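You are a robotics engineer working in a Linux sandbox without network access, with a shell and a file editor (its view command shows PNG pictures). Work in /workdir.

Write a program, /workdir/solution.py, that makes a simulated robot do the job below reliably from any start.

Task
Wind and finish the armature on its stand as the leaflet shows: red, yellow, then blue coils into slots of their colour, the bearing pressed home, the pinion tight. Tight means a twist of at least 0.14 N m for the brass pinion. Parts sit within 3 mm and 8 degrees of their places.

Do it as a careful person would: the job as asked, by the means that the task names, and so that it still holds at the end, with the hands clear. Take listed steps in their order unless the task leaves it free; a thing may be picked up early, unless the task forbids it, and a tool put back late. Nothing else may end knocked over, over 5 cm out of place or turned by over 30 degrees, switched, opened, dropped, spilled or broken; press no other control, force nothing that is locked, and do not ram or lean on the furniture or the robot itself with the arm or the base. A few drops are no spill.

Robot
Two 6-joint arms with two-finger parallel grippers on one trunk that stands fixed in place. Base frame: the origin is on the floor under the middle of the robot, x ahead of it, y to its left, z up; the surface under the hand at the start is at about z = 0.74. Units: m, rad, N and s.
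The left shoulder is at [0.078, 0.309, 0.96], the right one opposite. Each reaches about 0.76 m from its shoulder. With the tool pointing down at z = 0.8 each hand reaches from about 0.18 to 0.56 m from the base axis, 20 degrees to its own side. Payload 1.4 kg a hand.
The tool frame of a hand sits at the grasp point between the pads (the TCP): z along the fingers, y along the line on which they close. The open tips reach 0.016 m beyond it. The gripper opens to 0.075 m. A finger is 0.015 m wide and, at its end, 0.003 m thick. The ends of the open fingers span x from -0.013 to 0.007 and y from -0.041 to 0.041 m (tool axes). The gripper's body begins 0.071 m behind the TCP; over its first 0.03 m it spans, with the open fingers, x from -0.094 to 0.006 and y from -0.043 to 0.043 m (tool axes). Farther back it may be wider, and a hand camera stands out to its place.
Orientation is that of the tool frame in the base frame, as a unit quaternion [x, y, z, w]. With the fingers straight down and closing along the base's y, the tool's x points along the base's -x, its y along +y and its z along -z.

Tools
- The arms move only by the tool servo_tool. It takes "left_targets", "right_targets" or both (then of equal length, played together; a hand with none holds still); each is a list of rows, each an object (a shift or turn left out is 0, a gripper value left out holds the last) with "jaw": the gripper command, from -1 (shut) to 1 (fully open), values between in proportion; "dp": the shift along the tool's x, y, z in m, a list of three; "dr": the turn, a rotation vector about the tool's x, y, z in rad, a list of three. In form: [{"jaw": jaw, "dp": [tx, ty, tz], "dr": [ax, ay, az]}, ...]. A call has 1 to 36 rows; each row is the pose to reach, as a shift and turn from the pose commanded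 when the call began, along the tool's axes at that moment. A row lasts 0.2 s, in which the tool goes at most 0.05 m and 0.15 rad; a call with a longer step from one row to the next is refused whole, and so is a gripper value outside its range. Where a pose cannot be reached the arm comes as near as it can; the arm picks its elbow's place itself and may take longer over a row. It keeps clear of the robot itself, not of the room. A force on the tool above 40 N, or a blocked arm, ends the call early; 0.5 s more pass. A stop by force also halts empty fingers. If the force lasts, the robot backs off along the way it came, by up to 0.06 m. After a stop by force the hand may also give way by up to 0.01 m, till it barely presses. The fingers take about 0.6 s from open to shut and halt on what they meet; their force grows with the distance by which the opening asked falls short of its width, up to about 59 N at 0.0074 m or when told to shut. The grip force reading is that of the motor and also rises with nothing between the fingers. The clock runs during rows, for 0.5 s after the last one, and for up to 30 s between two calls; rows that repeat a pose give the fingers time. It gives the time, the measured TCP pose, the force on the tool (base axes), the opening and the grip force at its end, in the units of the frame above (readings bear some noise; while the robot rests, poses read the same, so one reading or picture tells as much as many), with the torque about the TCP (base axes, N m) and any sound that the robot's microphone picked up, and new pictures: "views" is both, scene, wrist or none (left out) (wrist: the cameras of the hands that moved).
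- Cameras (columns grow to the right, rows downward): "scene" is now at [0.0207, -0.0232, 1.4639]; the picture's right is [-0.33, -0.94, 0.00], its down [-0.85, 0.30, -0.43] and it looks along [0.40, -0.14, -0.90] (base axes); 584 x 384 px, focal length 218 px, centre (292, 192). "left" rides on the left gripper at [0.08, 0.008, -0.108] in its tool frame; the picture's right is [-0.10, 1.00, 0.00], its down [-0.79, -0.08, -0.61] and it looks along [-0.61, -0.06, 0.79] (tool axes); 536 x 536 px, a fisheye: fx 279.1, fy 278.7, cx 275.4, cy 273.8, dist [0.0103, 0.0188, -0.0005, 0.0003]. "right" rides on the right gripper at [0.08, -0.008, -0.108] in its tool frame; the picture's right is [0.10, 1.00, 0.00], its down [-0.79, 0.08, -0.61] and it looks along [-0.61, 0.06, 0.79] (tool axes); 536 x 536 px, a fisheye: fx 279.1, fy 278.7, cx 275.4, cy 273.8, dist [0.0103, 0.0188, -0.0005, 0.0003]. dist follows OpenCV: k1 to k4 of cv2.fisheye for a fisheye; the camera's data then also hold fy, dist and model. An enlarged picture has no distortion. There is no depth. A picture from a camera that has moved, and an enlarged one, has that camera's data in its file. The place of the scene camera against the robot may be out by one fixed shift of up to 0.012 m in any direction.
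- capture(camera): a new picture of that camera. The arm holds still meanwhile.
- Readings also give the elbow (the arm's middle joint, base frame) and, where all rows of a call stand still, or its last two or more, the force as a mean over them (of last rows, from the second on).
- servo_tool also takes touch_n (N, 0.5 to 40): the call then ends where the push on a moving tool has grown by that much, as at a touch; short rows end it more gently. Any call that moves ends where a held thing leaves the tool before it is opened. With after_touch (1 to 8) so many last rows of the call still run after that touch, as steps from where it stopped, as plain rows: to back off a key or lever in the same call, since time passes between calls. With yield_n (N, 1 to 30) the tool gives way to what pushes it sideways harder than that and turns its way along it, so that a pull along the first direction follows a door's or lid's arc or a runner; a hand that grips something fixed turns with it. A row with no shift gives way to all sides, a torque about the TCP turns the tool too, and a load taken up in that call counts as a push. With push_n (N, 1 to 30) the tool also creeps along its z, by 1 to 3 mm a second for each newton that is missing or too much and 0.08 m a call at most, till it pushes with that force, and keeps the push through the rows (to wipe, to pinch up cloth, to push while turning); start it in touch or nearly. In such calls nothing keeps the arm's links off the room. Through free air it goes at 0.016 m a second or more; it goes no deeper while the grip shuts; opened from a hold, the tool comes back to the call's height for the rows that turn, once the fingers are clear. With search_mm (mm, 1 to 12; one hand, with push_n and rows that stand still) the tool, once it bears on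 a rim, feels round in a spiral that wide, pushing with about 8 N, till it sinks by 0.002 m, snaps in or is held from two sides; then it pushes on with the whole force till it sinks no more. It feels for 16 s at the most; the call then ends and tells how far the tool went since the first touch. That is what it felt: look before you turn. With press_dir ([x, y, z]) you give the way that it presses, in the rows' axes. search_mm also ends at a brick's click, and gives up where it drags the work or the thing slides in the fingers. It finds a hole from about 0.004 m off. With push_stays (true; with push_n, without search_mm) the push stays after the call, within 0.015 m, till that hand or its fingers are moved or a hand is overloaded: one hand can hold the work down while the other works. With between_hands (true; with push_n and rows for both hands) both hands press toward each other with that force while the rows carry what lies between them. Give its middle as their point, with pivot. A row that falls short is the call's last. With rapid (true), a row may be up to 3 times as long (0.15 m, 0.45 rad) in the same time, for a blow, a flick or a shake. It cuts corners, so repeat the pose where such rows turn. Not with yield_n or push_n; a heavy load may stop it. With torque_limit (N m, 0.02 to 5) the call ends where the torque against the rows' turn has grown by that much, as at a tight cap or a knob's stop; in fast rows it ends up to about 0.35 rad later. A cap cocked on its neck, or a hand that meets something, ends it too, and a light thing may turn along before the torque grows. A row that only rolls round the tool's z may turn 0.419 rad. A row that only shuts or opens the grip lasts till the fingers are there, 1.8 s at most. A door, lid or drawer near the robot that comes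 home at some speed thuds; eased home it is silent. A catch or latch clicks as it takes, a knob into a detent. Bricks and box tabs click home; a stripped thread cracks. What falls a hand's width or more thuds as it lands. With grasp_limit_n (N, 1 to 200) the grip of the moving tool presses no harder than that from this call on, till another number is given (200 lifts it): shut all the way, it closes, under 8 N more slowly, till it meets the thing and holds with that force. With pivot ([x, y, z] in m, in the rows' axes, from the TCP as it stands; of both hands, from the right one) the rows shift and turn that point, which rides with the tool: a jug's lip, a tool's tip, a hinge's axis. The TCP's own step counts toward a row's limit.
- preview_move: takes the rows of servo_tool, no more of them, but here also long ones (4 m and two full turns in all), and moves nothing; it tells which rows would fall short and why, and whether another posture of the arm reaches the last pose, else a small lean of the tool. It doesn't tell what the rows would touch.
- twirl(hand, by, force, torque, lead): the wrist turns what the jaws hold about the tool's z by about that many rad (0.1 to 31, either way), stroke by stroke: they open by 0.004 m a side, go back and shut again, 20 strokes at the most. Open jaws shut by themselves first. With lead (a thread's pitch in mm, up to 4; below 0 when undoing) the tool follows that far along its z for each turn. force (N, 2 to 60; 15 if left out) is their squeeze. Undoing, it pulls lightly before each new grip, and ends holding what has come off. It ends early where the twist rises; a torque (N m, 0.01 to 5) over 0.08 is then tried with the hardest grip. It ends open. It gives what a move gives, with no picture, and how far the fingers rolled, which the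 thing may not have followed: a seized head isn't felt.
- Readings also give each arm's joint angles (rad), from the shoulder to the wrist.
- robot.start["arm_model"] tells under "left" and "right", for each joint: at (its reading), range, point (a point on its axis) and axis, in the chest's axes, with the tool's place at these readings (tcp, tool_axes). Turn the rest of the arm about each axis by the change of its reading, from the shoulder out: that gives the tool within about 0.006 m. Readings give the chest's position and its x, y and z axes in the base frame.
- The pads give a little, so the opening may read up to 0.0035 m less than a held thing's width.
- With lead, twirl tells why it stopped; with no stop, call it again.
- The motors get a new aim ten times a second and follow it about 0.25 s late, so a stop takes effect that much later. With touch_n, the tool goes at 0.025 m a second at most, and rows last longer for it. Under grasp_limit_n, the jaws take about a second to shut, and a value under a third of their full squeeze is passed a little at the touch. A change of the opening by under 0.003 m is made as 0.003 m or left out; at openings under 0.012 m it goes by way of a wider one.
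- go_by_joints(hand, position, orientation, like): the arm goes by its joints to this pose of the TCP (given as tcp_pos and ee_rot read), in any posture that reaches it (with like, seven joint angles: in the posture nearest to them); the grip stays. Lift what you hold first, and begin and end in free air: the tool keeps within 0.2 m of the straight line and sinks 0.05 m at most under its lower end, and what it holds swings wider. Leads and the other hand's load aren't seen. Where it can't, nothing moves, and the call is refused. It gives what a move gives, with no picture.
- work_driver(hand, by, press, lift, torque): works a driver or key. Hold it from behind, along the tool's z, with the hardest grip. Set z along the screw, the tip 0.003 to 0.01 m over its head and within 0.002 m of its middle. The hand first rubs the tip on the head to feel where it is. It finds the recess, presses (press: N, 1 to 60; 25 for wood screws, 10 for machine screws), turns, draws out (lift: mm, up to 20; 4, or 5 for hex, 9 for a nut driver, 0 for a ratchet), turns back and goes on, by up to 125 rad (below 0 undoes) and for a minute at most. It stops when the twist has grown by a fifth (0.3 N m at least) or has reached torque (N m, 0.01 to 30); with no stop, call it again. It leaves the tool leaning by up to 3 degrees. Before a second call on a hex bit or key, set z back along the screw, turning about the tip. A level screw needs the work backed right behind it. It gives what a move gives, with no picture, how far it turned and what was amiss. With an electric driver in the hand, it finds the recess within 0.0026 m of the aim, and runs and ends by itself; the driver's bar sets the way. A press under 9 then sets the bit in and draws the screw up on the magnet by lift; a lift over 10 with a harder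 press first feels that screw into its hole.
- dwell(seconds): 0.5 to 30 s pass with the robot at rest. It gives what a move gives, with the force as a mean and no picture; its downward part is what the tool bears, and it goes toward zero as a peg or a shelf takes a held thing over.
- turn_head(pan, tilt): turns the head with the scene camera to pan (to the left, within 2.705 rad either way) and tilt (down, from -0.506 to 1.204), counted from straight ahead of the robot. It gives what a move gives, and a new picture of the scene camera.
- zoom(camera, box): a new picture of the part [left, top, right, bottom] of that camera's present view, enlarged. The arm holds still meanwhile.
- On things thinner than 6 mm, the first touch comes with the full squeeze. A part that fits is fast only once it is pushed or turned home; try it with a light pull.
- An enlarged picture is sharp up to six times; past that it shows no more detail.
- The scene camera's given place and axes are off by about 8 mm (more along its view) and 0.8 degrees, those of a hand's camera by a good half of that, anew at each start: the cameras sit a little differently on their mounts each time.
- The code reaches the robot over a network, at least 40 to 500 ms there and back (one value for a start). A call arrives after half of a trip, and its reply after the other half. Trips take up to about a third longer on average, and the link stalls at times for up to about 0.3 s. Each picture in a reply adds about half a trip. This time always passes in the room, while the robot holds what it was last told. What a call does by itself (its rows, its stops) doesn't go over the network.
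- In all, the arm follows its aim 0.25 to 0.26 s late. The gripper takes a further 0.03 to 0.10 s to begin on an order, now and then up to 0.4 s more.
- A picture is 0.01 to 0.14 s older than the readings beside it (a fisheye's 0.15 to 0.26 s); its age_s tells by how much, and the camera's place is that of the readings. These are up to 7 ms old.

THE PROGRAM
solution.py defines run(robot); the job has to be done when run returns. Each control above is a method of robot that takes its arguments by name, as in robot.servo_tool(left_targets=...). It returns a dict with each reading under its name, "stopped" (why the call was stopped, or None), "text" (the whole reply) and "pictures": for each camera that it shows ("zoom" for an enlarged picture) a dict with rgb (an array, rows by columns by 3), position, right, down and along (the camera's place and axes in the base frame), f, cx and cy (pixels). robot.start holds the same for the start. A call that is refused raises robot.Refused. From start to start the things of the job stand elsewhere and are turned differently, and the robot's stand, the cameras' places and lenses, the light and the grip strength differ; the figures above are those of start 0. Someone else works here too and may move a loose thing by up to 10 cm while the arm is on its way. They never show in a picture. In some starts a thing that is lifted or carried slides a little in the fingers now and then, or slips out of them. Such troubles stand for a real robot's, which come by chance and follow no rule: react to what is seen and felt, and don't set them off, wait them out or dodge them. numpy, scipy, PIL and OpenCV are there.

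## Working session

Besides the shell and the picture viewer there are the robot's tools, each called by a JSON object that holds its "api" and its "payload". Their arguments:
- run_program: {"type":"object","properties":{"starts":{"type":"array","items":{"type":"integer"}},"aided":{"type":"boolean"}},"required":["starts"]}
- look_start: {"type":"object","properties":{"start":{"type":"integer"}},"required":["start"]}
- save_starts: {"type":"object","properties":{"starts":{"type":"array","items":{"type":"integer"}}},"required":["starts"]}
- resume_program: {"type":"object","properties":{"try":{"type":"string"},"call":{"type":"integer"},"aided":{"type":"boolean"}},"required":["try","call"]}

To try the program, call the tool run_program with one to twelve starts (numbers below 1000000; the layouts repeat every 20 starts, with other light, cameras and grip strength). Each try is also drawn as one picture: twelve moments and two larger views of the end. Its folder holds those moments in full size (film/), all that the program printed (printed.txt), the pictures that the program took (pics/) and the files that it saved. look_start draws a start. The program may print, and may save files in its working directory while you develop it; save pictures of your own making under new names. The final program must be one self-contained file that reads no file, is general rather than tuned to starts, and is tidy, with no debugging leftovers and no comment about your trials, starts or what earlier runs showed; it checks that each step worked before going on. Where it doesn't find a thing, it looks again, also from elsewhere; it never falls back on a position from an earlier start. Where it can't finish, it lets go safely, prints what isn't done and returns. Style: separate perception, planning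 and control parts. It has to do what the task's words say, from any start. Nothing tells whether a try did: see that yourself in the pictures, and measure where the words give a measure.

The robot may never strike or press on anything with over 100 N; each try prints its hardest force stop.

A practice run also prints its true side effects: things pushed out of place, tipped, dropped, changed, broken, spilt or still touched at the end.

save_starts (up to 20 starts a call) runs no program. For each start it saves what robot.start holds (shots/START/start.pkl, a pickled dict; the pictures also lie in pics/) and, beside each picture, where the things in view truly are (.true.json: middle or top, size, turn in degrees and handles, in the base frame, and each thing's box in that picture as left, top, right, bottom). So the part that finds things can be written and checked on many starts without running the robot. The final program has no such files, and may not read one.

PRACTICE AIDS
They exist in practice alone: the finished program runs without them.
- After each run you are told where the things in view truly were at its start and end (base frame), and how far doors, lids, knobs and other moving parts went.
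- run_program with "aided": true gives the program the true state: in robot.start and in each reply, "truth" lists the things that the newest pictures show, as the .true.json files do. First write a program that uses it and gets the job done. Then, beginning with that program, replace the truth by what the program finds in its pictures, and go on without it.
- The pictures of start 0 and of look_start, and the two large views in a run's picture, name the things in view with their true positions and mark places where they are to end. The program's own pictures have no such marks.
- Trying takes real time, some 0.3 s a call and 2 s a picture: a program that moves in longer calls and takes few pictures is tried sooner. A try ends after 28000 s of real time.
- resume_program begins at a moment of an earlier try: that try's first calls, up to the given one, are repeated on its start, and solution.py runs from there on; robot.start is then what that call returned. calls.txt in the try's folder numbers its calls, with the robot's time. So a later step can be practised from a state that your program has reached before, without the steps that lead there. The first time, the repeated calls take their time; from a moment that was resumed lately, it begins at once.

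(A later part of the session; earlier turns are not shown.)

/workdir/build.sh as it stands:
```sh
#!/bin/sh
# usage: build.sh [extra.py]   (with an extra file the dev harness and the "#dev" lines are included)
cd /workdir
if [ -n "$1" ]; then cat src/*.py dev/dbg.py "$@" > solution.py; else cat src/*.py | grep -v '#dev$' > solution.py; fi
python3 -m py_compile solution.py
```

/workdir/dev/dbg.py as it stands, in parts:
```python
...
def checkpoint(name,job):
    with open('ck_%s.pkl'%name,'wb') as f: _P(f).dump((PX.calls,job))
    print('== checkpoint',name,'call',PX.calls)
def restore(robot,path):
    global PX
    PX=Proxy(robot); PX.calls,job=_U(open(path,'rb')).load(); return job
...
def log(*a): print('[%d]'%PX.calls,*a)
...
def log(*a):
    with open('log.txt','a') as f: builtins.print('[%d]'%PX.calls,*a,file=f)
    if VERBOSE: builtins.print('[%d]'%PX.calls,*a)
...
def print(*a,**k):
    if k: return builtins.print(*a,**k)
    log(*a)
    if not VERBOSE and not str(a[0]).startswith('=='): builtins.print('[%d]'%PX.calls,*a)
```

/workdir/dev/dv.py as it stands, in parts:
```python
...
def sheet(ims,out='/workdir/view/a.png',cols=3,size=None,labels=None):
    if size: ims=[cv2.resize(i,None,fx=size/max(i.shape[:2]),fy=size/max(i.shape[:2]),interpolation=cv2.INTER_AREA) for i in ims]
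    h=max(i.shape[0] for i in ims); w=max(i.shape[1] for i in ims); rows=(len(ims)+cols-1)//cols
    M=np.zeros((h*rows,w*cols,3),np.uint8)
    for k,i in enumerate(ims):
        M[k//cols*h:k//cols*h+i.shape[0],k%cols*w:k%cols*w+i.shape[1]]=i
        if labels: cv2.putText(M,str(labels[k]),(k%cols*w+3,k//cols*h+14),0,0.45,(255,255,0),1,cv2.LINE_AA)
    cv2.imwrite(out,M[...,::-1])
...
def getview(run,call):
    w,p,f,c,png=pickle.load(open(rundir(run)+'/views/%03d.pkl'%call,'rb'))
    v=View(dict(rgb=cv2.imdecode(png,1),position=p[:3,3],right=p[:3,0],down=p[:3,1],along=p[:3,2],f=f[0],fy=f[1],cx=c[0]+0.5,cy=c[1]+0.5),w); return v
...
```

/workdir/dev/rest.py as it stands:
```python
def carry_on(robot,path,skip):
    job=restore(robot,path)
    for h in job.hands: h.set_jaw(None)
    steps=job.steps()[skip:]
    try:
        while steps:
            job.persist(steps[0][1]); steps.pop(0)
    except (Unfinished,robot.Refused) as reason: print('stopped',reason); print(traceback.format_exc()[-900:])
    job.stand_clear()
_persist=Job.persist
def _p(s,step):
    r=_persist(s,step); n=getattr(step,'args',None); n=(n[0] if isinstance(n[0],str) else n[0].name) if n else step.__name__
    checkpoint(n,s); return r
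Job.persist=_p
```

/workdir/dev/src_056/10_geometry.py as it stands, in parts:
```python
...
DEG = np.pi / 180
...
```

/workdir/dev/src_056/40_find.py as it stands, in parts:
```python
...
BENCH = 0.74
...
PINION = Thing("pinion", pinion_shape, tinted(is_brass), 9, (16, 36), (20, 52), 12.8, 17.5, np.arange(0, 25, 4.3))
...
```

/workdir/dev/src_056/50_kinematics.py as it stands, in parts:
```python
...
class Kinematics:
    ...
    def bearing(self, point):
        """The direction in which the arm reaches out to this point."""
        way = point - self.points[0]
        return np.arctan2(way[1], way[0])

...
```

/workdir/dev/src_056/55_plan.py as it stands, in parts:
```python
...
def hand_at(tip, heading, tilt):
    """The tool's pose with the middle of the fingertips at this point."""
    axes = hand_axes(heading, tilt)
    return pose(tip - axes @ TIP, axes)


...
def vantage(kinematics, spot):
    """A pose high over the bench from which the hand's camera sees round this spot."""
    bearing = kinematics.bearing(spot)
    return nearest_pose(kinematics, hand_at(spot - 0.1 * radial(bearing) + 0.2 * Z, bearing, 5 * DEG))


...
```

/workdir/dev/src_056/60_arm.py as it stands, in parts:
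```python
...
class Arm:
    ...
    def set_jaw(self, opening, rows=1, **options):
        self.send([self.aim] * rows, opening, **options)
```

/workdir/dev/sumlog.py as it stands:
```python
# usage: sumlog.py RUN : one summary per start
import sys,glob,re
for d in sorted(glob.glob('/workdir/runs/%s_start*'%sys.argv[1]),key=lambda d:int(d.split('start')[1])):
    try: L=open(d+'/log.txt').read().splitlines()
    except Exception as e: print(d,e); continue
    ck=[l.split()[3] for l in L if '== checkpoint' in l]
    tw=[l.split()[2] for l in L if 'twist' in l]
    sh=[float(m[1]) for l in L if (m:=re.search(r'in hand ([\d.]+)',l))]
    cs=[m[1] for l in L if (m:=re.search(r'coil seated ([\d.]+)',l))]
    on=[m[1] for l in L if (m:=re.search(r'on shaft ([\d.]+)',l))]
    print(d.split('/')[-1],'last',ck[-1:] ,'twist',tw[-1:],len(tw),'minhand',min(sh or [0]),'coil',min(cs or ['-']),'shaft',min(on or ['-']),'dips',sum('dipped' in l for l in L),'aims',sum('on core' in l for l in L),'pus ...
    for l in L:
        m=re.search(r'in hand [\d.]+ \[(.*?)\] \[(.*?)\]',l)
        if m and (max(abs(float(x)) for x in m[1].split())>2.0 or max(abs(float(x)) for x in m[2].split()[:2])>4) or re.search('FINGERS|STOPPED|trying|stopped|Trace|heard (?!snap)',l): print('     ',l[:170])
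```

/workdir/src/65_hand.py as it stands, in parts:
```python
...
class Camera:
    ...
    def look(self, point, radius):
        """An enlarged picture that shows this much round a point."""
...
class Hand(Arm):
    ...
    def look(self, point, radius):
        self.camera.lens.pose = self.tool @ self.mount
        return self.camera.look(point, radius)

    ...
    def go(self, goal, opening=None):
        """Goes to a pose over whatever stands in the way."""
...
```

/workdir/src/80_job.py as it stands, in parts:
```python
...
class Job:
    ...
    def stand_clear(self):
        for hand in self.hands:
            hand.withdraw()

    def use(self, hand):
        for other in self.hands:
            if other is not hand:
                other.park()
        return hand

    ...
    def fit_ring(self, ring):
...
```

{"api": "run_program", "payload": {"starts": [73,74,75,76,77,78,79,80,81,82,83,84]}}

```text
start 73: the program ran to its end; ended at 1081 s after 565 calls; force stops 0; side effects: none; picture: runs/059_start73/film.png
truly, at the start (base frame, m): unwound core middle [0.53, -0.26, 0.828], turned -70.0 degrees; red sleeved coil middle [0.495, 0.038, 0.768], turned 0.0 degrees; red sleeved coil middle [0.495, 0.08, 0.768], turned 0.0 degrees; yellow sleeved coil middle [0.495, 0.122, 0.772], turned 0.0 degrees; yellow sleeved coil middle [0.495, 0.164, 0.772], turned 0.0 degrees; blue sleeved coil middle [0.495, 0.206, 0.776], turned 0.0 degrees; blue sleeved coil middle [0.495, 0.248, 0.776], turned 0.0 degrees; binding band middle [0.427, -0.281, 0.746], turned -76.0 degrees; shaft collar middle [0.566, -0.095, 0.744], turned -121.0 degrees; cooling fan middle [0.344, -0.271, 0.745], turned -98.0 degrees; ball bearing middle [0.342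, -0.33, 0.744], turned -109.0 degrees; brass pinion middle [0.524, -0.485, 0.749], turned -59.0 degrees
truly, at the end (base frame, m): unwound core middle [0.454, -0.1, 0.833], turned -92.0 degrees; red sleeved coil middle [0.463, -0.1, 0.834], turned -92.0 degrees; red sleeved coil middle [0.446, -0.1, 0.834], turned 88.0 degrees; yellow sleeved coil middle [0.459, -0.093, 0.838], turned -32.0 degrees; yellow sleeved coil middle [0.45, -0.107, 0.838], turned 147.0 degrees; blue sleeved coil middle [0.451, -0.092, 0.842], turned 28.0 degrees; blue sleeved coil middle [0.458, -0.107, 0.842], turned -152.0 degrees; binding band middle [0.455, -0.1, 0.852], turned -50.0 degrees; shaft collar middle [0.454, -0.1, 0.879], turned -134.0 degrees; cooling fan middle [0.454, -0.1, 0.887], turned -79.0 degrees; ball bearing middle [0.454, -0.1, 0.897], turned -78.0 degrees; brass pinion middle [0.454, -0.1, 0.91], turned -13.0 degrees
[414]    [414] heard snap

start 74: the program ran to its end; ended at 1364 s after 733 calls; force stops 0; side effects: none; picture: runs/059_start74/film.png
truly, at the start (base frame, m): unwound core middle [0.53, -0.26, 0.828], turned -70.0 degrees; red sleeved coil middle [0.495, 0.038, 0.768], turned 0.0 degrees; red sleeved coil middle [0.495, 0.08, 0.768], turned 0.0 degrees; yellow sleeved coil middle [0.495, 0.122, 0.772], turned 0.0 degrees; yellow sleeved coil middle [0.495, 0.164, 0.772], turned 0.0 degrees; blue sleeved coil middle [0.495, 0.206, 0.776], turned 0.0 degrees; blue sleeved coil middle [0.495, 0.248, 0.776], turned 0.0 degrees; binding band middle [0.593, -0.359, 0.746], turned -102.0 degrees; shaft collar middle [0.363, -0.149, 0.744], turned -115.0 degrees; cooling fan middle [0.436, -0.306, 0.745], turned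 -73.0 degrees; ball bearing middle [0.483, -0.426, 0.744], turned -80.0 degrees; brass pinion middle [0.409, -0.406, 0.749], turned -129.0 degrees
truly, at the end (base frame, m): unwound core middle [0.455, -0.1, 0.833], turned -92.0 degrees; red sleeved coil middle [0.463, -0.101, 0.834], turned -92.0 degrees; red sleeved coil middle [0.446, -0.099, 0.834], turned 88.0 degrees; yellow sleeved coil middle [0.459, -0.093, 0.838], turned -33.0 degrees; yellow sleeved coil middle [0.45, -0.107, 0.838], turned 148.0 degrees; blue sleeved coil middle [0.458, -0.108, 0.842], turned -152.0 degrees; binding band middle [0.455, -0.1, 0.852], turned -71.0 degrees; shaft collar middle [0.454, -0.1, 0.879], turned -118.0 degrees; cooling fan middle [0.454, -0.1, 0.887], turned -49.0 degrees; ball bearing middle [0.454, -0.1, 0.897], turned -35.0 degrees; brass pinion middle [0.454, -0.1, 0.91], turned -88.0 degrees
[35]    [35] STOPPED stopped in row 12 (right hand): the held thing left the tool; the commanded pose is now the measured one
[35] trying again: stopped in row 12 (right hand): the held thing left the tool; the commanded pose is now the measured one
[79] trying again: the core does not sit in its stand
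[587]    [587] heard snap

start 75: the program ran to its end; ended at 997 s after 520 calls; force stops 0; side effects: none; picture: runs/059_start75/film.png
truly, at the start (base frame, m): unwound core middle [0.53, -0.26, 0.828], turned -70.0 degrees; red sleeved coil middle [0.495, 0.038, 0.768], turned 0.0 degrees; red sleeved coil middle [0.495, 0.08, 0.768], turned 0.0 degrees; yellow sleeved coil middle [0.495, 0.122, 0.772], turned 0.0 degrees; yellow sleeved coil middle [0.495, 0.164, 0.772], turned 0.0 degrees; blue sleeved coil middle [0.495, 0.206, 0.776], turned 0.0 degrees; blue sleeved coil middle [0.495, 0.248, 0.776], turned 0.0 degrees; binding band middle [0.548, -0.35, 0.746], turned -78.0 degrees; shaft collar middle [0.565, -0.102, 0.744], turned -111.0 degrees; cooling fan middle [0.457, -0.36, 0.745], turned -130.0 degrees; ball bearing middle [0.339, -0.413, 0.744], turned -106.0 degrees; brass pinion middle [0.518, -0.46, 0.749], turned -73.0 degrees; leaflet middle [0.732, -0.183, 0.873], turned -81.0 degrees
truly, at the end (base frame, m): unwound core middle [0.455, -0.1, 0.833], turned -92.0 degrees; red sleeved coil middle [0.446, -0.099, 0.834], turned 88.0 degrees; red sleeved coil middle [0.463, -0.1, 0.834], turned -92.0 degrees; yellow sleeved coil middle [0.459, -0.093, 0.838], turned -32.0 degrees; binding band middle [0.456, -0.1, 0.852], turned -48.0 degrees; shaft collar middle [0.454, -0.1, 0.879], turned -124.0 degrees; cooling fan middle [0.455, -0.1, 0.887], turned -98.0 degrees; ball bearing middle [0.454, -0.1, 0.897], turned -61.0 degrees; brass pinion middle [0.454, -0.1, 0.91], turned -23.0 degrees
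[394]    [394] heard snap

start 76: the program ran to its end; ended at 1076 s after 574 calls; force stops 0; side effects: none; picture: runs/059_start76/film.png
truly, at the start (base frame, m): unwound core middle [0.53, -0.26, 0.828], turned -70.0 degrees; red sleeved coil middle [0.495, 0.038, 0.768], turned 0.0 degrees; red sleeved coil middle [0.495, 0.08, 0.768], turned 0.0 degrees; yellow sleeved coil middle [0.495, 0.122, 0.772], turned 0.0 degrees; yellow sleeved coil middle [0.495, 0.164, 0.772], turned 0.0 degrees; blue sleeved coil middle [0.495, 0.206, 0.776], turned 0.0 degrees; blue sleeved coil middle [0.495, 0.248, 0.776], turned 0.0 degrees; binding band middle [0.466, -0.391, 0.746], turned -114.0 degrees; shaft collar middle [0.304, -0.098, 0.744], turned -90.0 degrees; cooling fan middle [0.453, -0.28, 0.745], turned -94.0 degrees; ball bearing middle [0.378, -0.274, 0.744], turned -100.0 degrees; brass pinion middle [0.389, -0.401, 0.749], turned -57.0 degrees
truly, at the end (base frame, m): unwound core middle [0.455, -0.1, 0.832], turned -92.0 degrees; red sleeved coil middle [0.446, -0.1, 0.834], turned 88.0 degrees; red sleeved coil middle [0.463, -0.101, 0.834], turned -92.0 degrees; yellow sleeved coil middle [0.459, -0.093, 0.838], turned -32.0 degrees; blue sleeved coil middle [0.451, -0.093, 0.842], turned 28.0 degrees; blue sleeved coil middle [0.459, -0.108, 0.842], turned -152.0 degrees; binding band middle [0.456, -0.099, 0.852], turned -76.0 degrees; shaft collar middle [0.455, -0.1, 0.879], turned -104.0 degrees; cooling fan middle [0.454, -0.1, 0.887], turned -70.0 degrees; ball bearing middle [0.455, -0.1, 0.897], turned -80.0 degrees; brass pinion middle [0.455, -0.1, 0.91], turned -135.0 degrees
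[396]    [396] heard snap

start 77: the program ran to its end; ended at 1230 s after 579 calls; force stops 0; side effects: none; picture: runs/059_start77/film.png
truly, at the start (base frame, m): unwound core middle [0.53, -0.26, 0.828], turned -70.0 degrees; red sleeved coil middle [0.495, 0.038, 0.768], turned 0.0 degrees; red sleeved coil middle [0.495, 0.08, 0.768], turned 0.0 degrees; yellow sleeved coil middle [0.495, 0.122, 0.772], turned 0.0 degrees; yellow sleeved coil middle [0.495, 0.164, 0.772], turned 0.0 degrees; blue sleeved coil middle [0.495, 0.206, 0.776], turned 0.0 degrees; blue sleeved coil middle [0.495, 0.248, 0.776], turned 0.0 degrees; binding band middle [0.529, -0.4, 0.746], turned -119.0 degrees; shaft collar middle [0.368, -0.095, 0.744], turned -111.0 degrees; cooling fan middle [0.344, -0.252, 0.745], turned -70.0 degrees; ball bearing middle [0.414, -0.389, 0.744], turned -79.0 degrees; brass pinion middle [0.402, -0.492, 0.749], turned -62.0 degrees; leaflet middle [0.716, -0.086, 0.873], turned -99.0 degrees
truly, at the end (base frame, m): unwound core middle [0.455, -0.1, 0.833], turned -92.0 degrees; red sleeved coil middle [0.446, -0.1, 0.834], turned 88.0 degrees; red sleeved coil middle [0.463, -0.101, 0.834], turned -92.0 degrees; yellow sleeved coil middle [0.459, -0.094, 0.838], turned -32.0 degrees; yellow sleeved coil middle [0.451, -0.108, 0.838], turned 148.0 degrees; blue sleeved coil middle [0.451, -0.093, 0.842], turned 28.0 degrees; binding band middle [0.456, -0.1, 0.852], turned -83.0 degrees; shaft collar middle [0.454, -0.1, 0.879], turned 178.0 degrees; cooling fan middle [0.455, -0.1, 0.887], turned -56.0 degrees; ball bearing middle [0.455, -0.1, 0.897], turned -41.0 degrees; brass pinion middle [0.455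, -0.1, 0.91], turned -137.0 degrees
[440]    [440] heard snap

start 78: the program ran to its end; ended at 1176 s after 618 calls; force stops 0; side effects: none; picture: runs/059_start78/film.png
truly, at the start (base frame, m): unwound core middle [0.53, -0.26, 0.828], turned -70.0 degrees; red sleeved coil middle [0.495, 0.038, 0.768], turned 0.0 degrees; red sleeved coil middle [0.495, 0.08, 0.768], turned 0.0 degrees; yellow sleeved coil middle [0.495, 0.122, 0.772], turned 0.0 degrees; yellow sleeved coil middle [0.495, 0.164, 0.772], turned 0.0 degrees; blue sleeved coil middle [0.495, 0.206, 0.776], turned 0.0 degrees; blue sleeved coil middle [0.495, 0.248, 0.776], turned 0.0 degrees; binding band middle [0.633, -0.351, 0.746], turned -89.0 degrees; shaft collar middle [0.564, -0.178, 0.744], turned -97.0 degrees; cooling fan middle [0.367, -0.227, 0.745], turned -98.0 degrees; ball bearing middle [0.453, -0.413, 0.744], turned -63.0 degrees; brass pinion middle [0.392, -0.392, 0.749], turned -55.0 degrees
truly, at the end (base frame, m): unwound core middle [0.455, -0.1, 0.832], turned -92.0 degrees; red sleeved coil middle [0.463, -0.1, 0.834], turned -92.0 degrees; red sleeved coil middle [0.447, -0.099, 0.834], turned 88.0 degrees; yellow sleeved coil middle [0.459, -0.093, 0.838], turned -32.0 degrees; yellow sleeved coil middle [0.451, -0.107, 0.838], turned 147.0 degrees; blue sleeved coil middle [0.451, -0.092, 0.842], turned 28.0 degrees; binding band middle [0.457, -0.1, 0.852], turned -59.0 degrees; shaft collar middle [0.455, -0.1, 0.879], turned -88.0 degrees; cooling fan middle [0.455, -0.1, 0.887], turned -89.0 degrees; ball bearing middle [0.455, -0.1, 0.897], turned -24.0 degrees; brass pinion middle [0.455, -0.1, 0.91], turned -8.0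 degrees
[447]    [447] heard snap

start 79: the program ran to its end; ended at 1096 s after 588 calls; force stops 0; side effects: none; picture: runs/059_start79/film.png
truly, at the start (base frame, m): unwound core middle [0.53, -0.26, 0.828], turned -70.0 degrees; red sleeved coil middle [0.495, 0.038, 0.768], turned 0.0 degrees; red sleeved coil middle [0.495, 0.08, 0.768], turned 0.0 degrees; yellow sleeved coil middle [0.495, 0.122, 0.772], turned 0.0 degrees; yellow sleeved coil middle [0.495, 0.164, 0.772], turned 0.0 degrees; blue sleeved coil middle [0.495, 0.206, 0.776], turned 0.0 degrees; blue sleeved coil middle [0.495, 0.248, 0.776], turned 0.0 degrees; binding band middle [0.489, -0.416, 0.746], turned -91.0 degrees; shaft collar middle [0.562, -0.104, 0.744], turned -55.0 degrees; cooling fan middle [0.39, -0.322, 0.745], turned -115.0 degrees; ball bearing middle [0.423, -0.401, 0.744], turned -59.0 degrees; brass pinion middle [0.626, -0.37, 0.749], turned -78.0 degrees; leaflet middle [0.707, -0.051, 0.873], turned -93.0 degrees
truly, at the end (base frame, m): unwound core middle [0.455, -0.1, 0.833], turned -92.0 degrees; red sleeved coil middle [0.463, -0.1, 0.834], turned -92.0 degrees; red sleeved coil middle [0.447, -0.1, 0.834], turned 88.0 degrees; yellow sleeved coil middle [0.458, -0.094, 0.838], turned -33.0 degrees; yellow sleeved coil middle [0.45, -0.107, 0.838], turned 148.0 degrees; blue sleeved coil middle [0.451, -0.092, 0.842], turned 28.0 degrees; binding band middle [0.455, -0.099, 0.852], turned -45.0 degrees; shaft collar middle [0.455, -0.1, 0.879], turned -97.0 degrees; cooling fan middle [0.455, -0.1, 0.887], turned -87.0 degrees; ball bearing middle [0.454, -0.1, 0.897], turned -21.0 degrees; brass pinion middle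 [0.454, -0.1, 0.91], turned -41.0 degrees
[246] trying again: the band is not seen where it should be
[403]    [403] heard snap

start 80: the program ran to its end; ended at 1282 s after 572 calls; force stops 0; side effects: none; picture: runs/059_start80/film.png
truly, at the start (base frame, m): unwound core middle [0.53, -0.26, 0.828], turned -70.0 degrees; red sleeved coil middle [0.495, 0.038, 0.768], turned 0.0 degrees; red sleeved coil middle [0.495, 0.08, 0.768], turned 0.0 degrees; yellow sleeved coil middle [0.495, 0.122, 0.772], turned 0.0 degrees; yellow sleeved coil middle [0.495, 0.164, 0.772], turned 0.0 degrees; blue sleeved coil middle [0.495, 0.206, 0.776], turned 0.0 degrees; blue sleeved coil middle [0.495, 0.248, 0.776], turned 0.0 degrees; binding band middle [0.587, -0.377, 0.746], turned -82.0 degrees; shaft collar middle [0.541, -0.127, 0.744], turned -74.0 degrees; cooling fan middle [0.365, -0.255, 0.745], turned -73.0 degrees; ball bearing middle [0.405, -0.44, 0.744], turned -118.0 degrees; brass pinion middle [0.394, -0.352, 0.749], turned -117.0 degrees
truly, at the end (base frame, m): unwound core middle [0.455, -0.1, 0.832], turned -92.0 degrees; red sleeved coil middle [0.447, -0.099, 0.834], turned 88.0 degrees; red sleeved coil middle [0.463, -0.1, 0.834], turned -92.0 degrees; yellow sleeved coil middle [0.459, -0.093, 0.838], turned -33.0 degrees; yellow sleeved coil middle [0.451, -0.107, 0.838], turned 147.0 degrees; blue sleeved coil middle [0.459, -0.107, 0.842], turned -153.0 degrees; binding band middle [0.457, -0.099, 0.852], turned -50.0 degrees; cooling fan middle [0.455, -0.1, 0.887], turned -58.0 degrees; ball bearing middle [0.455, -0.1, 0.897], turned -72.0 degrees; brass pinion middle [0.455, -0.1, 0.91], turned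 -84.0 degrees
[422]    [422] heard snap

start 81: the program ran to its end; ended at 1003 s after 547 calls; force stops 0; side effects: none; picture: runs/059_start81/film.png
truly, at the start (base frame, m): unwound core middle [0.53, -0.26, 0.828], turned -70.0 degrees; red sleeved coil middle [0.495, 0.038, 0.768], turned 0.0 degrees; red sleeved coil middle [0.495, 0.08, 0.768], turned 0.0 degrees; yellow sleeved coil middle [0.495, 0.122, 0.772], turned 0.0 degrees; yellow sleeved coil middle [0.495, 0.164, 0.772], turned 0.0 degrees; blue sleeved coil middle [0.495, 0.206, 0.776], turned 0.0 degrees; blue sleeved coil middle [0.495, 0.248, 0.776], turned 0.0 degrees; binding band middle [0.519, -0.423, 0.746], turned -88.0 degrees; shaft collar middle [0.339, -0.116, 0.744], turned -93.0 degrees; cooling fan middle [0.434, -0.284, 0.745], turned -73.0 degrees; ball bearing middle [0.455, -0.438, 0.744], turned -68.0 degrees; brass pinion middle [0.386, -0.361, 0.749], turned -103.0 degrees; leaflet middle [0.711, -0.161, 0.873], turned -90.0 degrees
truly, at the end (base frame, m): unwound core middle [0.455, -0.1, 0.833], turned -92.0 degrees; red sleeved coil middle [0.447, -0.1, 0.834], turned 88.0 degrees; red sleeved coil middle [0.463, -0.101, 0.834], turned -92.0 degrees; yellow sleeved coil middle [0.459, -0.093, 0.838], turned -33.0 degrees; yellow sleeved coil middle [0.451, -0.107, 0.838], turned 147.0 degrees; blue sleeved coil middle [0.451, -0.092, 0.842], turned 28.0 degrees; blue sleeved coil middle [0.459, -0.107, 0.842], turned -153.0 degrees; binding band middle [0.456, -0.1, 0.852], turned -48.0 degrees; shaft collar middle [0.455, -0.1, 0.879], turned -103.0 degrees; cooling fan middle [0.455, -0.1, 0.887], turned -52.0 degrees; ball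 bearing middle [0.455, -0.1, 0.897], turned -23.0 degrees; brass pinion middle [0.455, -0.1, 0.91], turned -66.0 degrees
[405]    [405] heard snap

start 82: the program ran to its end; ended at 1182 s after 577 calls; force stops 0; side effects: none; picture: runs/059_start82/film.png
truly, at the start (base frame, m): unwound core middle [0.53, -0.26, 0.828], turned -70.0 degrees; red sleeved coil middle [0.495, 0.038, 0.768], turned 0.0 degrees; red sleeved coil middle [0.495, 0.08, 0.768], turned 0.0 degrees; yellow sleeved coil middle [0.495, 0.122, 0.772], turned 0.0 degrees; yellow sleeved coil middle [0.495, 0.164, 0.772], turned 0.0 degrees; blue sleeved coil middle [0.495, 0.206, 0.776], turned 0.0 degrees; blue sleeved coil middle [0.495, 0.248, 0.776], turned 0.0 degrees; binding band middle [0.468, -0.395, 0.746], turned -109.0 degrees; shaft collar middle [0.317, -0.109, 0.744], turned -81.0 degrees; cooling fan middle [0.339, -0.215, 0.745], turned -113.0 degrees; ball bearing middle [0.368, -0.32, 0.744], turned -78.0 degrees; brass pinion middle [0.559, -0.455, 0.749], turned -74.0 degrees
truly, at the end (base frame, m): unwound core middle [0.455, -0.1, 0.832], turned -92.0 degrees; red sleeved coil middle [0.447, -0.1, 0.834], turned 88.0 degrees; red sleeved coil middle [0.463, -0.1, 0.834], turned -92.0 degrees; yellow sleeved coil middle [0.459, -0.093, 0.838], turned -33.0 degrees; yellow sleeved coil middle [0.45, -0.107, 0.838], turned 148.0 degrees; blue sleeved coil middle [0.451, -0.092, 0.842], turned 28.0 degrees; blue sleeved coil middle [0.459, -0.107, 0.842], turned -152.0 degrees; binding band middle [0.455, -0.1, 0.852], turned -71.0 degrees; shaft collar middle [0.455, -0.1, 0.879], turned -94.0 degrees; cooling fan middle [0.455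, -0.1, 0.887], turned -106.0 degrees; ball bearing middle [0.455, -0.1, 0.897], turned -52.0 degrees; brass pinion middle [0.455, -0.1, 0.91], turned -33.0 degrees
[449]    [449] heard snap

start 83: the program ran to its end; ended at 1100 s after 580 calls; force stops 0; side effects: none; picture: runs/059_start83/film.png
truly, at the start (base frame, m): unwound core middle [0.53, -0.26, 0.828], turned -70.0 degrees; red sleeved coil middle [0.495, 0.038, 0.768], turned 0.0 degrees; red sleeved coil middle [0.495, 0.08, 0.768], turned 0.0 degrees; yellow sleeved coil middle [0.495, 0.122, 0.772], turned 0.0 degrees; yellow sleeved coil middle [0.495, 0.164, 0.772], turned 0.0 degrees; blue sleeved coil middle [0.495, 0.206, 0.776], turned 0.0 degrees; blue sleeved coil middle [0.495, 0.248, 0.776], turned 0.0 degrees; binding band middle [0.549, -0.379, 0.746], turned -127.0 degrees; shaft collar middle [0.322, -0.123, 0.744], turned -88.0 degrees; cooling fan middle [0.375, -0.262, 0.745], turned -71.0 degrees; ball bearing middle [0.364, -0.346, 0.744], turned -111.0 degrees; brass pinion middle [0.625, -0.439, 0.749], turned -65.0 degrees
truly, at the end (base frame, m): unwound core middle [0.455, -0.1, 0.832], turned -92.0 degrees; red sleeved coil middle [0.463, -0.1, 0.834], turned -92.0 degrees; red sleeved coil middle [0.447, -0.099, 0.834], turned 88.0 degrees; yellow sleeved coil middle [0.459, -0.092, 0.838], turned -33.0 degrees; yellow sleeved coil middle [0.45, -0.107, 0.838], turned 148.0 degrees; blue sleeved coil middle [0.451, -0.092, 0.842], turned 28.0 degrees; blue sleeved coil middle [0.459, -0.107, 0.842], turned -153.0 degrees; binding band middle [0.456, -0.099, 0.852], turned -93.0 degrees; shaft collar middle [0.455, -0.1, 0.879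], turned -96.0 degrees; cooling fan middle [0.455, -0.1, 0.887], turned -53.0 degrees; ball bearing middle [0.455, -0.1, 0.897], turned -78.0 degrees; brass pinion middle [0.455, -0.1, 0.91], turned -26.0 degrees
[439]    [439] heard snap

start 84: the program ran to its end; ended at 1191 s after 562 calls; force stops 0; side effects: none; picture: runs/059_start84/film.png
truly, at the start (base frame, m): unwound core middle [0.53, -0.26, 0.828], turned -70.0 degrees; red sleeved coil middle [0.495, 0.038, 0.768], turned 0.0 degrees; red sleeved coil middle [0.495, 0.08, 0.768], turned 0.0 degrees; yellow sleeved coil middle [0.495, 0.122, 0.772], turned 0.0 degrees; yellow sleeved coil middle [0.495, 0.164, 0.772], turned 0.0 degrees; blue sleeved coil middle [0.495, 0.206, 0.776], turned 0.0 degrees; blue sleeved coil middle [0.495, 0.248, 0.776], turned 0.0 degrees; binding band middle [0.541, -0.409, 0.746], turned -100.0 degrees; shaft collar middle [0.538, -0.157, 0.744], turned -71.0 degrees; cooling fan middle [0.43, -0.308, 0.745], turned -55.0 degrees; ball bearing middle [0.393, -0.427, 0.744], turned -59.0 degrees; brass pinion middle [0.404, -0.488, 0.749], turned -106.0 degrees
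truly, at the end (base frame, m): unwound core middle [0.455, -0.1, 0.832], turned -92.0 degrees; red sleeved coil middle [0.447, -0.099, 0.834], turned 88.0 degrees; red sleeved coil middle [0.463, -0.1, 0.834], turned -93.0 degrees; yellow sleeved coil middle [0.459, -0.093, 0.838], turned -32.0 degrees; yellow sleeved coil middle [0.451, -0.107, 0.838], turned 147.0 degrees; blue sleeved coil middle [0.451, -0.093, 0.842], turned 28.0 degrees; binding band middle [0.456, -0.1, 0.852], turned -58.0 degrees; shaft collar middle [0.455, -0.1, 0.879], turned -79.0 degrees; cooling fan middle [0.455, -0.1, 0.887], turned -31.0 degrees; ball bearing middle [0.455, -0.1, 0.897], turned -14.0 degrees; brass pinion middle [0.455, -0.1, 0.91], turned -48.0 degrees
[242] trying again: the band is not seen where it should be
[412]    [412] heard snap
```

```bash
cd /workdir && cp -r src dev/src_059 && python3 dev/sumlog.py 059 | cut -c1-190; sed -n 10,50p runs/059_start74/log.txt | cut -c1-170
```

```text
059_start73 last ['pinion'] twist ['0.70'] 7 minhand 0.5 coil 0.48 shaft 0.14 dips 7 aims 18 pushes 1
      [187]   in hand 0.97 [-0.5  0.6 -3.8] [-0.9 -0.4 -4. ]
059_start74 last ['pinion'] twist ['0.35'] 10 minhand 0.48 coil 0.32 shaft 0.50 dips 7 aims 22 pushes 1
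      [35]    [35] STOPPED stopped in row 12 (right hand): the held thing left the tool; the commanded pose is now the measured one
      [35] trying again: stopped in row 12 (right hand): the held thing left the tool; the commanded pose is now the measured one
      [79] trying again: the core does not sit in its stand
059_start75 last ['pinion'] twist ['0.35'] 3 minhand 0.51 coil 0.40 shaft 0.59 dips 10 aims 16 pushes 1
059_start76 last ['pinion'] twist ['0.38'] 49 minhand 0.51 coil 0.34 shaft 0.56 dips 7 aims 13 pushes 1
      [167]   in hand 0.89 [-1.1 -1.4 -2.4] [-0.5  0.6  0. ]
059_start77 last ['pinion'] twist ['0.37'] 6 minhand 0.46 coil 0.44 shaft 0.60 dips 7 aims 17 pushes 1
059_start78 last ['pinion'] twist ['0.35'] 5 minhand 0.48 coil 0.42 shaft 0.46 dips 7 aims 22 pushes 1
      [122]   in hand 0.95 [ 0.2 -1.9 -2.2] [-1.1 -0.3 -0.8]
      [229]   in hand 0.95 [ 0.2 -0.2  2.5] [0.4 0.1 0. ]
      [253]   in hand 0.94 [-0.3  0.2 -2.1] [ 1.4  0.9 -0.2]
059_start79 last ['pinion'] twist ['0.36'] 6 minhand 0.53 coil 0.53 shaft 0.49 dips 8 aims 15 pushes 1
      [178]   in hand 0.82 [-1.  -1.  -2.1] [-0.2  0.5  0.1]
      [246] trying again: the band is not seen where it should be
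059_start80 last ['pinion'] twist ['0.37'] 9 minhand 0.5 coil 0.32 shaft 0.53 dips 7 aims 18 pushes 1
      [77]   in hand 0.90 [ 3.4 -0.1  1.5] [-0.2 -1.2 -1.2]
      [101]   in hand 0.94 [-0.2 -0.1  2.5] [-0.3  0.   0.9]
      [121]   in hand 0.81 [-1.2 -1.3 -3.5] [-1.1  1.3  0.6]
059_start81 last ['pinion'] twist ['0.40'] 9 minhand 0.52 coil 0.50 shaft 0.13 dips 8 aims 15 pushes 1
      [103]   in hand 0.94 [-0.8  0.1 -3. ] [0.2 1.4 0.5]
      [201]   in hand 0.94 [ 0.3 -0.5  2.1] [-0.1  0.1 -0.2]
059_start82 last ['pinion'] twist ['0.42'] 5 minhand 0.45 coil 0.38 shaft 0.47 dips 7 aims 20 pushes 1
      [274]   in hand 0.52 [ 0.2  0.  -2.5] [-0.4  0.3  0.4]
059_start83 last ['pinion'] twist ['0.36'] 10 minhand 0.5 coil 0.40 shaft 0.61 dips 7 aims 16 pushes 1
      [68]   in hand 0.94 [-0.   0.   2.9] [ 0.  -0.4  0.8]
059_start84 last ['pinion'] twist ['0.37'] 8 minhand 0.48 coil 0.40 shaft 0.55 dips 7 aims 18 pushes 1
      [124]   in hand 0.84 [1.7 2.8 3.1] [ 2.7 -1.5 -0.3]
      [242] trying again: the band is not seen where it should be
[22]   calibrate left rack 0.75 [ 4.8 -1.4 -4.3] [-0.2  0.2 -0.7]
[26]   calibrate right stand 0.79 [-7.6  0.   1.2] [-0.9  0.4 -1.2]
[28]   calibrate right core 0.99 [ 0.3 -1.2 -3. ] [-0.5  0.2  0.1]
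[28] == checkpoint prepare call 28
[28] --- core right 30 11
[35]    [35] STOPPED stopped in row 12 (right hand): the held thing left the tool; the commanded pose is now the measured one
[35] trying again: stopped in row 12 (right hand): the held thing left the tool; the commanded pose is now the measured one
[41]   found core [ 544.1 -263.7  842. ] 0.79 0.83
[42]   found band [ 603.1 -360.8  740. ] 0.79 0.77
[43]   found collar [ 368.2 -150.5  740. ] 0.95 0.95
[44]   found fan [ 443.7 -308.5  740. ] 0.97 1.00
[45]   found bearing [ 492.  -429.5  740. ] 0.79 0.60
[46]   found pinion [ 416.7 -409.3  740. ] 0.84 0.91
[50]   found rack [498.7 140.8 740. ] 0.76 0.82
[51] --- core right 23 1
[62]   in hand 0.94 [ 0.6 -0.  -0.9] [-0.1 -0.2  0.1]
[62]   core over stand [ 0.2  0.5 45.7] [-0.6  0.8  0.4]
[65]   in hand 0.92 [ 0.  0. -0.] [ 0. -0.  0.]
[65]   core over stand [-0.   0.5 48.5] [-0.7  1.  -0.1]
[68]   in hand 0.93 [ 0. -0.  0.] [ 0. -0. -0.]
[68]   core over stand [ 0.7  0.9 36.8] [-0.4  0.3 -0.1]
[71]   in hand 0.94 [-0.  0. -0.] [ 0.  -0.2  0. ]
[71]   core over stand [ 0.3  0.6 14.7] [-0.5  0.1 -0.1]
[73]   in hand 0.94 [-0. -0.  0.] [0. 0. 0.]
[73]   core over stand [ 0.4  0.6 14.7] [-0.5  0.2 -0.1]
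[76]   in hand 0.94 [ 0.  0. -0.] [ 0. -0.  0.]
[76]   core over stand [-0.1  0.5 -2.1] [-0.3 -0.2  0.3]
[79]   core seated [ 3.  -4.  -2.8] [1.9 1.9 0.3]
[79] trying again: the core does not sit in its stand
[85]   found core [463.  -96.9 842. ] 0.61 0.86
[86]   found band [ 603.1 -360.8  740. ] 0.81 0.82
[87]   found collar [ 368.2 -150.5  740. ] 0.96 0.95
[88]   found fan [ 443.7 -308.5  740. ] 0.96 1.00
[89]   found bearing [ 492.1 -429.5  740. ] 0.81 0.59
[90]   found pinion [ 416.7 -409.2  740. ] 0.85 0.91
[94]   found rack [498.7 140.7 740. ] 0.76 0.83
[95] --- core right 32 31
[106]   in hand 0.95 [-0.4 -0.3 -0.3] [ 0.2  0.1 -0.3]
[106]   core over stand [-1.1 -0.2 45.5] [-1.4  1.1 -0.3]
[109]   in hand 0.96 [-0.  0. -0.] [ 0. -0. -0.]
[109]   core over stand [ 1.   1.9 48.5] [-0.8  0.5 -0.2]
```

```bash
cd /workdir && grep -l "left the tool\|has left the fingers" runs/*/printed.txt | while read f; do echo $f; grep -m2 "left the tool\|has left the fingers" $f | cut -c1-120; done; tail -25 runs/051_start50/log.txt | cut -c1-150; ls runs/053_start50; grep -n "" runs/053_start50/printed.txt | head -20 | cut -c1-200; python3 - <<'E'
import json,glob
f=glob.glob('/workdir/shots/*/pics/*scene*.true.json')[0]
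for t in json.load(open(f)): 
    if 'pinion' in str(t) or 'collar' in str(t): print(t)
E
```

```text
runs/051_start50/printed.txt
[485]    [485] STOPPED stopped in row 9 (right hand): the held thing left the tool; the commanded pose is now the measur
[485] trying again: stopped in row 9 (right hand): the held thing left the tool; the commanded pose is now the measured 
runs/053_start50/printed.txt
[486]    [486] STOPPED stopped in row 9 (right hand): the held thing left the tool; the commanded pose is now the measur
[486] stopped in row 9 (right hand): the held thing left the tool; the commanded pose is now the measured one
runs/054_start54/printed.txt
[111]    [111] STOPPED stopped in row 10 (left hand): the held thing left the tool; the commanded pose is now the measur
runs/059_start74/printed.txt
[35]    [35] STOPPED stopped in row 12 (right hand): the held thing left the tool; the commanded pose is now the measure
[35] trying again: stopped in row 12 (right hand): the held thing left the tool; the commanded pose is now the measured 
[522]   on shaft 0.15 [-2.7 -0.1 54.3] core [-1.3  0.3  0.6] [0.1 0.2 0. ]
[522] --- pinion right 20 -18 27
[524] trying again: the pinion is not seen where it should be
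[530]   found pinion [ 454.5 -413.2  740. ] 0.61 0.33
[533]   on shaft 0.21 [-3.7 -1.  53. ] core [-1.6 -0.2  0.5] [0.1 0.2 0.1]
[535]   on shaft 0.18 [-3.7 -0.5 56. ] core [-1.7 -0.3  0.3] [0.1 0.2 0. ]
[535] --- pinion right 20 -18 27
[537] trying again: the pinion is not seen where it should be
[543]   found pinion [ 455.8 -414.   740. ] 0.62 0.29
[546]   on shaft 0.19 [-1.7  0.6 50.1] core [-1.3  0.2  0.2] [0.1 0.2 0.1]
[548]   on shaft 0.12 [-2.6  0.5 53.7] core [-1.4  0.1  0.2] [0.2 0.2 0.1]
[548] --- pinion right 20 -18 27
[550] trying again: the pinion is not seen where it should be
[556]   found pinion [ 455.2 -413.4  740. ] 0.59 0.33
[556] Traceback (most recent call last):
  File "solution.py", line 2038, in run
    job.persist(steps[0][1])
    ~~~~~~~~~~~^^^^^^^^^^^^^
  File "solution.py", line 2124, in _p
    r=_persist(s,step); n=getattr(step,'args',None); n=(n[0] if isinstance(n[0],str) else n[0].name) if n else step.__name__
  File "solution.py", line 1646, in persist
    raise Unfinished("it went amiss too often")
<run_path>.Unfinished: it went amiss too often

[556] stopped, since it went amiss too often; not done: the pinion
calls.txt
film
film.png
fits
log.txt
moves.pkl
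pics
printed.txt
replies.txt
solution.py
views
1:[481]   ring at [ 448.7 -437.5  739.5] 0.5
2:[483]   ring at [ 448.3 -437.9  739.3] 0.6
3:[484]   at ring [-1.3 -0.1 -0.3] [ 0.   0.3 -0.1] dq [ 1.7 -5.7  0.4 -0.1  6.9  6.7] F [ 2.4 -1.8 -0.7] w 43.7
4:[486]    [486] STOPPED stopped in row 9 (right hand): the held thing left the tool; the commanded pose is now the measured one
5:[486] stopped in row 9 (right hand): the held thing left the tool; the commanded pose is now the measured one
```

```bash
cd /workdir && cat > dev/e40.py <<'E'
VERBOSE=True
def run(robot):
    job=restore(robot,'/workdir/runs/051_start50/ck_bearing.pkl')
    for h in job.hands: h.put_back=None; h.set_jaw(None)
    try: job.fit_ring(PINION)
    except Mishap as e: print(e)
    job.stand_clear(); checkpoint('dropped',job)
    p=np.array([0.455,-0.413,BENCH]); hand=job.use(job.right)
    for x,y in ((0.4,-0.45),(0.38,-0.25),(0.56,-0.4)):
        s=np.array([x,y,BENCH]); hand.go(vantage(hand.kinematics,s)); hand.look(s,0.13); log('tile'); hand.look(p+0.01*Z,0.03); log('close')
    for turn,tilt in ((0,20),(-60,45),(70,45),(80,-25)):
        try:
            hand.go(hand_at(p+0.05*Z,hand.kinematics.bearing(p)+turn*DEG,tilt*DEG),0.044); hand.look(p+0.01*Z,0.03); log('near',turn,tilt)
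        except Unfinished as e: print(e)
    job.stand_clear()
E
./build.sh dev/rest.py dev/e40.py
```

```text
(no output)
```

{"api": "resume_program", "payload": {"try": "051_start50", "call": 477}}

```text
start 50: the program ran to its end; ended at 899 s after 36 calls; force stops 0; side effects: none; picture: runs/060_start50/film.png
truly, at the start (base frame, m): unwound core middle [0.53, -0.26, 0.828], turned -70.0 degrees; red sleeved coil middle [0.495, 0.038, 0.768], turned 0.0 degrees; red sleeved coil middle [0.495, 0.08, 0.768], turned 0.0 degrees; yellow sleeved coil middle [0.495, 0.122, 0.772], turned 0.0 degrees; yellow sleeved coil middle [0.495, 0.164, 0.772], turned 0.0 degrees; blue sleeved coil middle [0.495, 0.206, 0.776], turned 0.0 degrees; blue sleeved coil middle [0.495, 0.248, 0.776], turned 0.0 degrees; binding band middle [0.58, -0.379, 0.746], turned -107.0 degrees; shaft collar middle [0.339, -0.178, 0.744], turned -84.0 degrees; cooling fan middle [0.345, -0.312, 0.745], turned -93.0 degrees; ball bearing middle [0.451, -0.388, 0.744], turned -116.0 degrees; brass pinion middle [0.459, -0.444, 0.749], turned -66.0 degrees
truly, at the end (base frame, m): unwound core middle [0.455, -0.1, 0.832], turned -90.0 degrees; red sleeved coil middle [0.463, -0.1, 0.834], turned -89.0 degrees; red sleeved coil middle [0.446, -0.1, 0.834], turned 90.0 degrees; yellow sleeved coil middle [0.459, -0.093, 0.838], turned -30.0 degrees; binding band middle [0.455, -0.1, 0.852], turned -71.0 degrees; shaft collar middle [0.455, -0.1, 0.879], turned -81.0 degrees; cooling fan middle [0.455, -0.1, 0.887], turned -63.0 degrees; ball bearing middle [0.455, -0.1, 0.897], turned -102.0 degrees; brass pinion middle [0.453, -0.462, 0.753], turned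 -23.0 degrees
[479] --- pinion right 20 -20 27
[482]   ring at [ 448.4 -437.7  739.3] 0.6
[484]   ring at [ 448.5 -438.2  739.5] 0.6
[485]   at ring [ 2.  -0.5  0.4] [ 0.  0. -0.] dq [  2.2  -0.1 -11.2   3.    4.5   7.7] F [-3.9  0.9  0.6] w 43.7
[487]    [487] STOPPED stopped in row 9 (right hand): the held thing left the tool; the commanded pose is now the measured one
[487] stopped in row 9 (right hand): the held thing left the tool; the commanded pose is now the measured one
[491] == checkpoint dropped call 491
[493] tile
[494] close
[496] tile
[497] close
[499] tile
[500] close
[502] near 0 20
[504] near -60 45
[507] near 70 45
[509] near 80 -25
```

```bash
cd /workdir && cat > dev/t.py <<'E'
exec(open('/workdir/dev/dv.py').read())
calls=[493,494,497,500,502,504,507,509]
sheet([np.clip(getview('060_start50',c).rgb*1.2,0,255).astype(np.uint8) for c in calls],cols=4,size=380,labels=calls)
E
python3 dev/t.py
```

```text
(no output)
```

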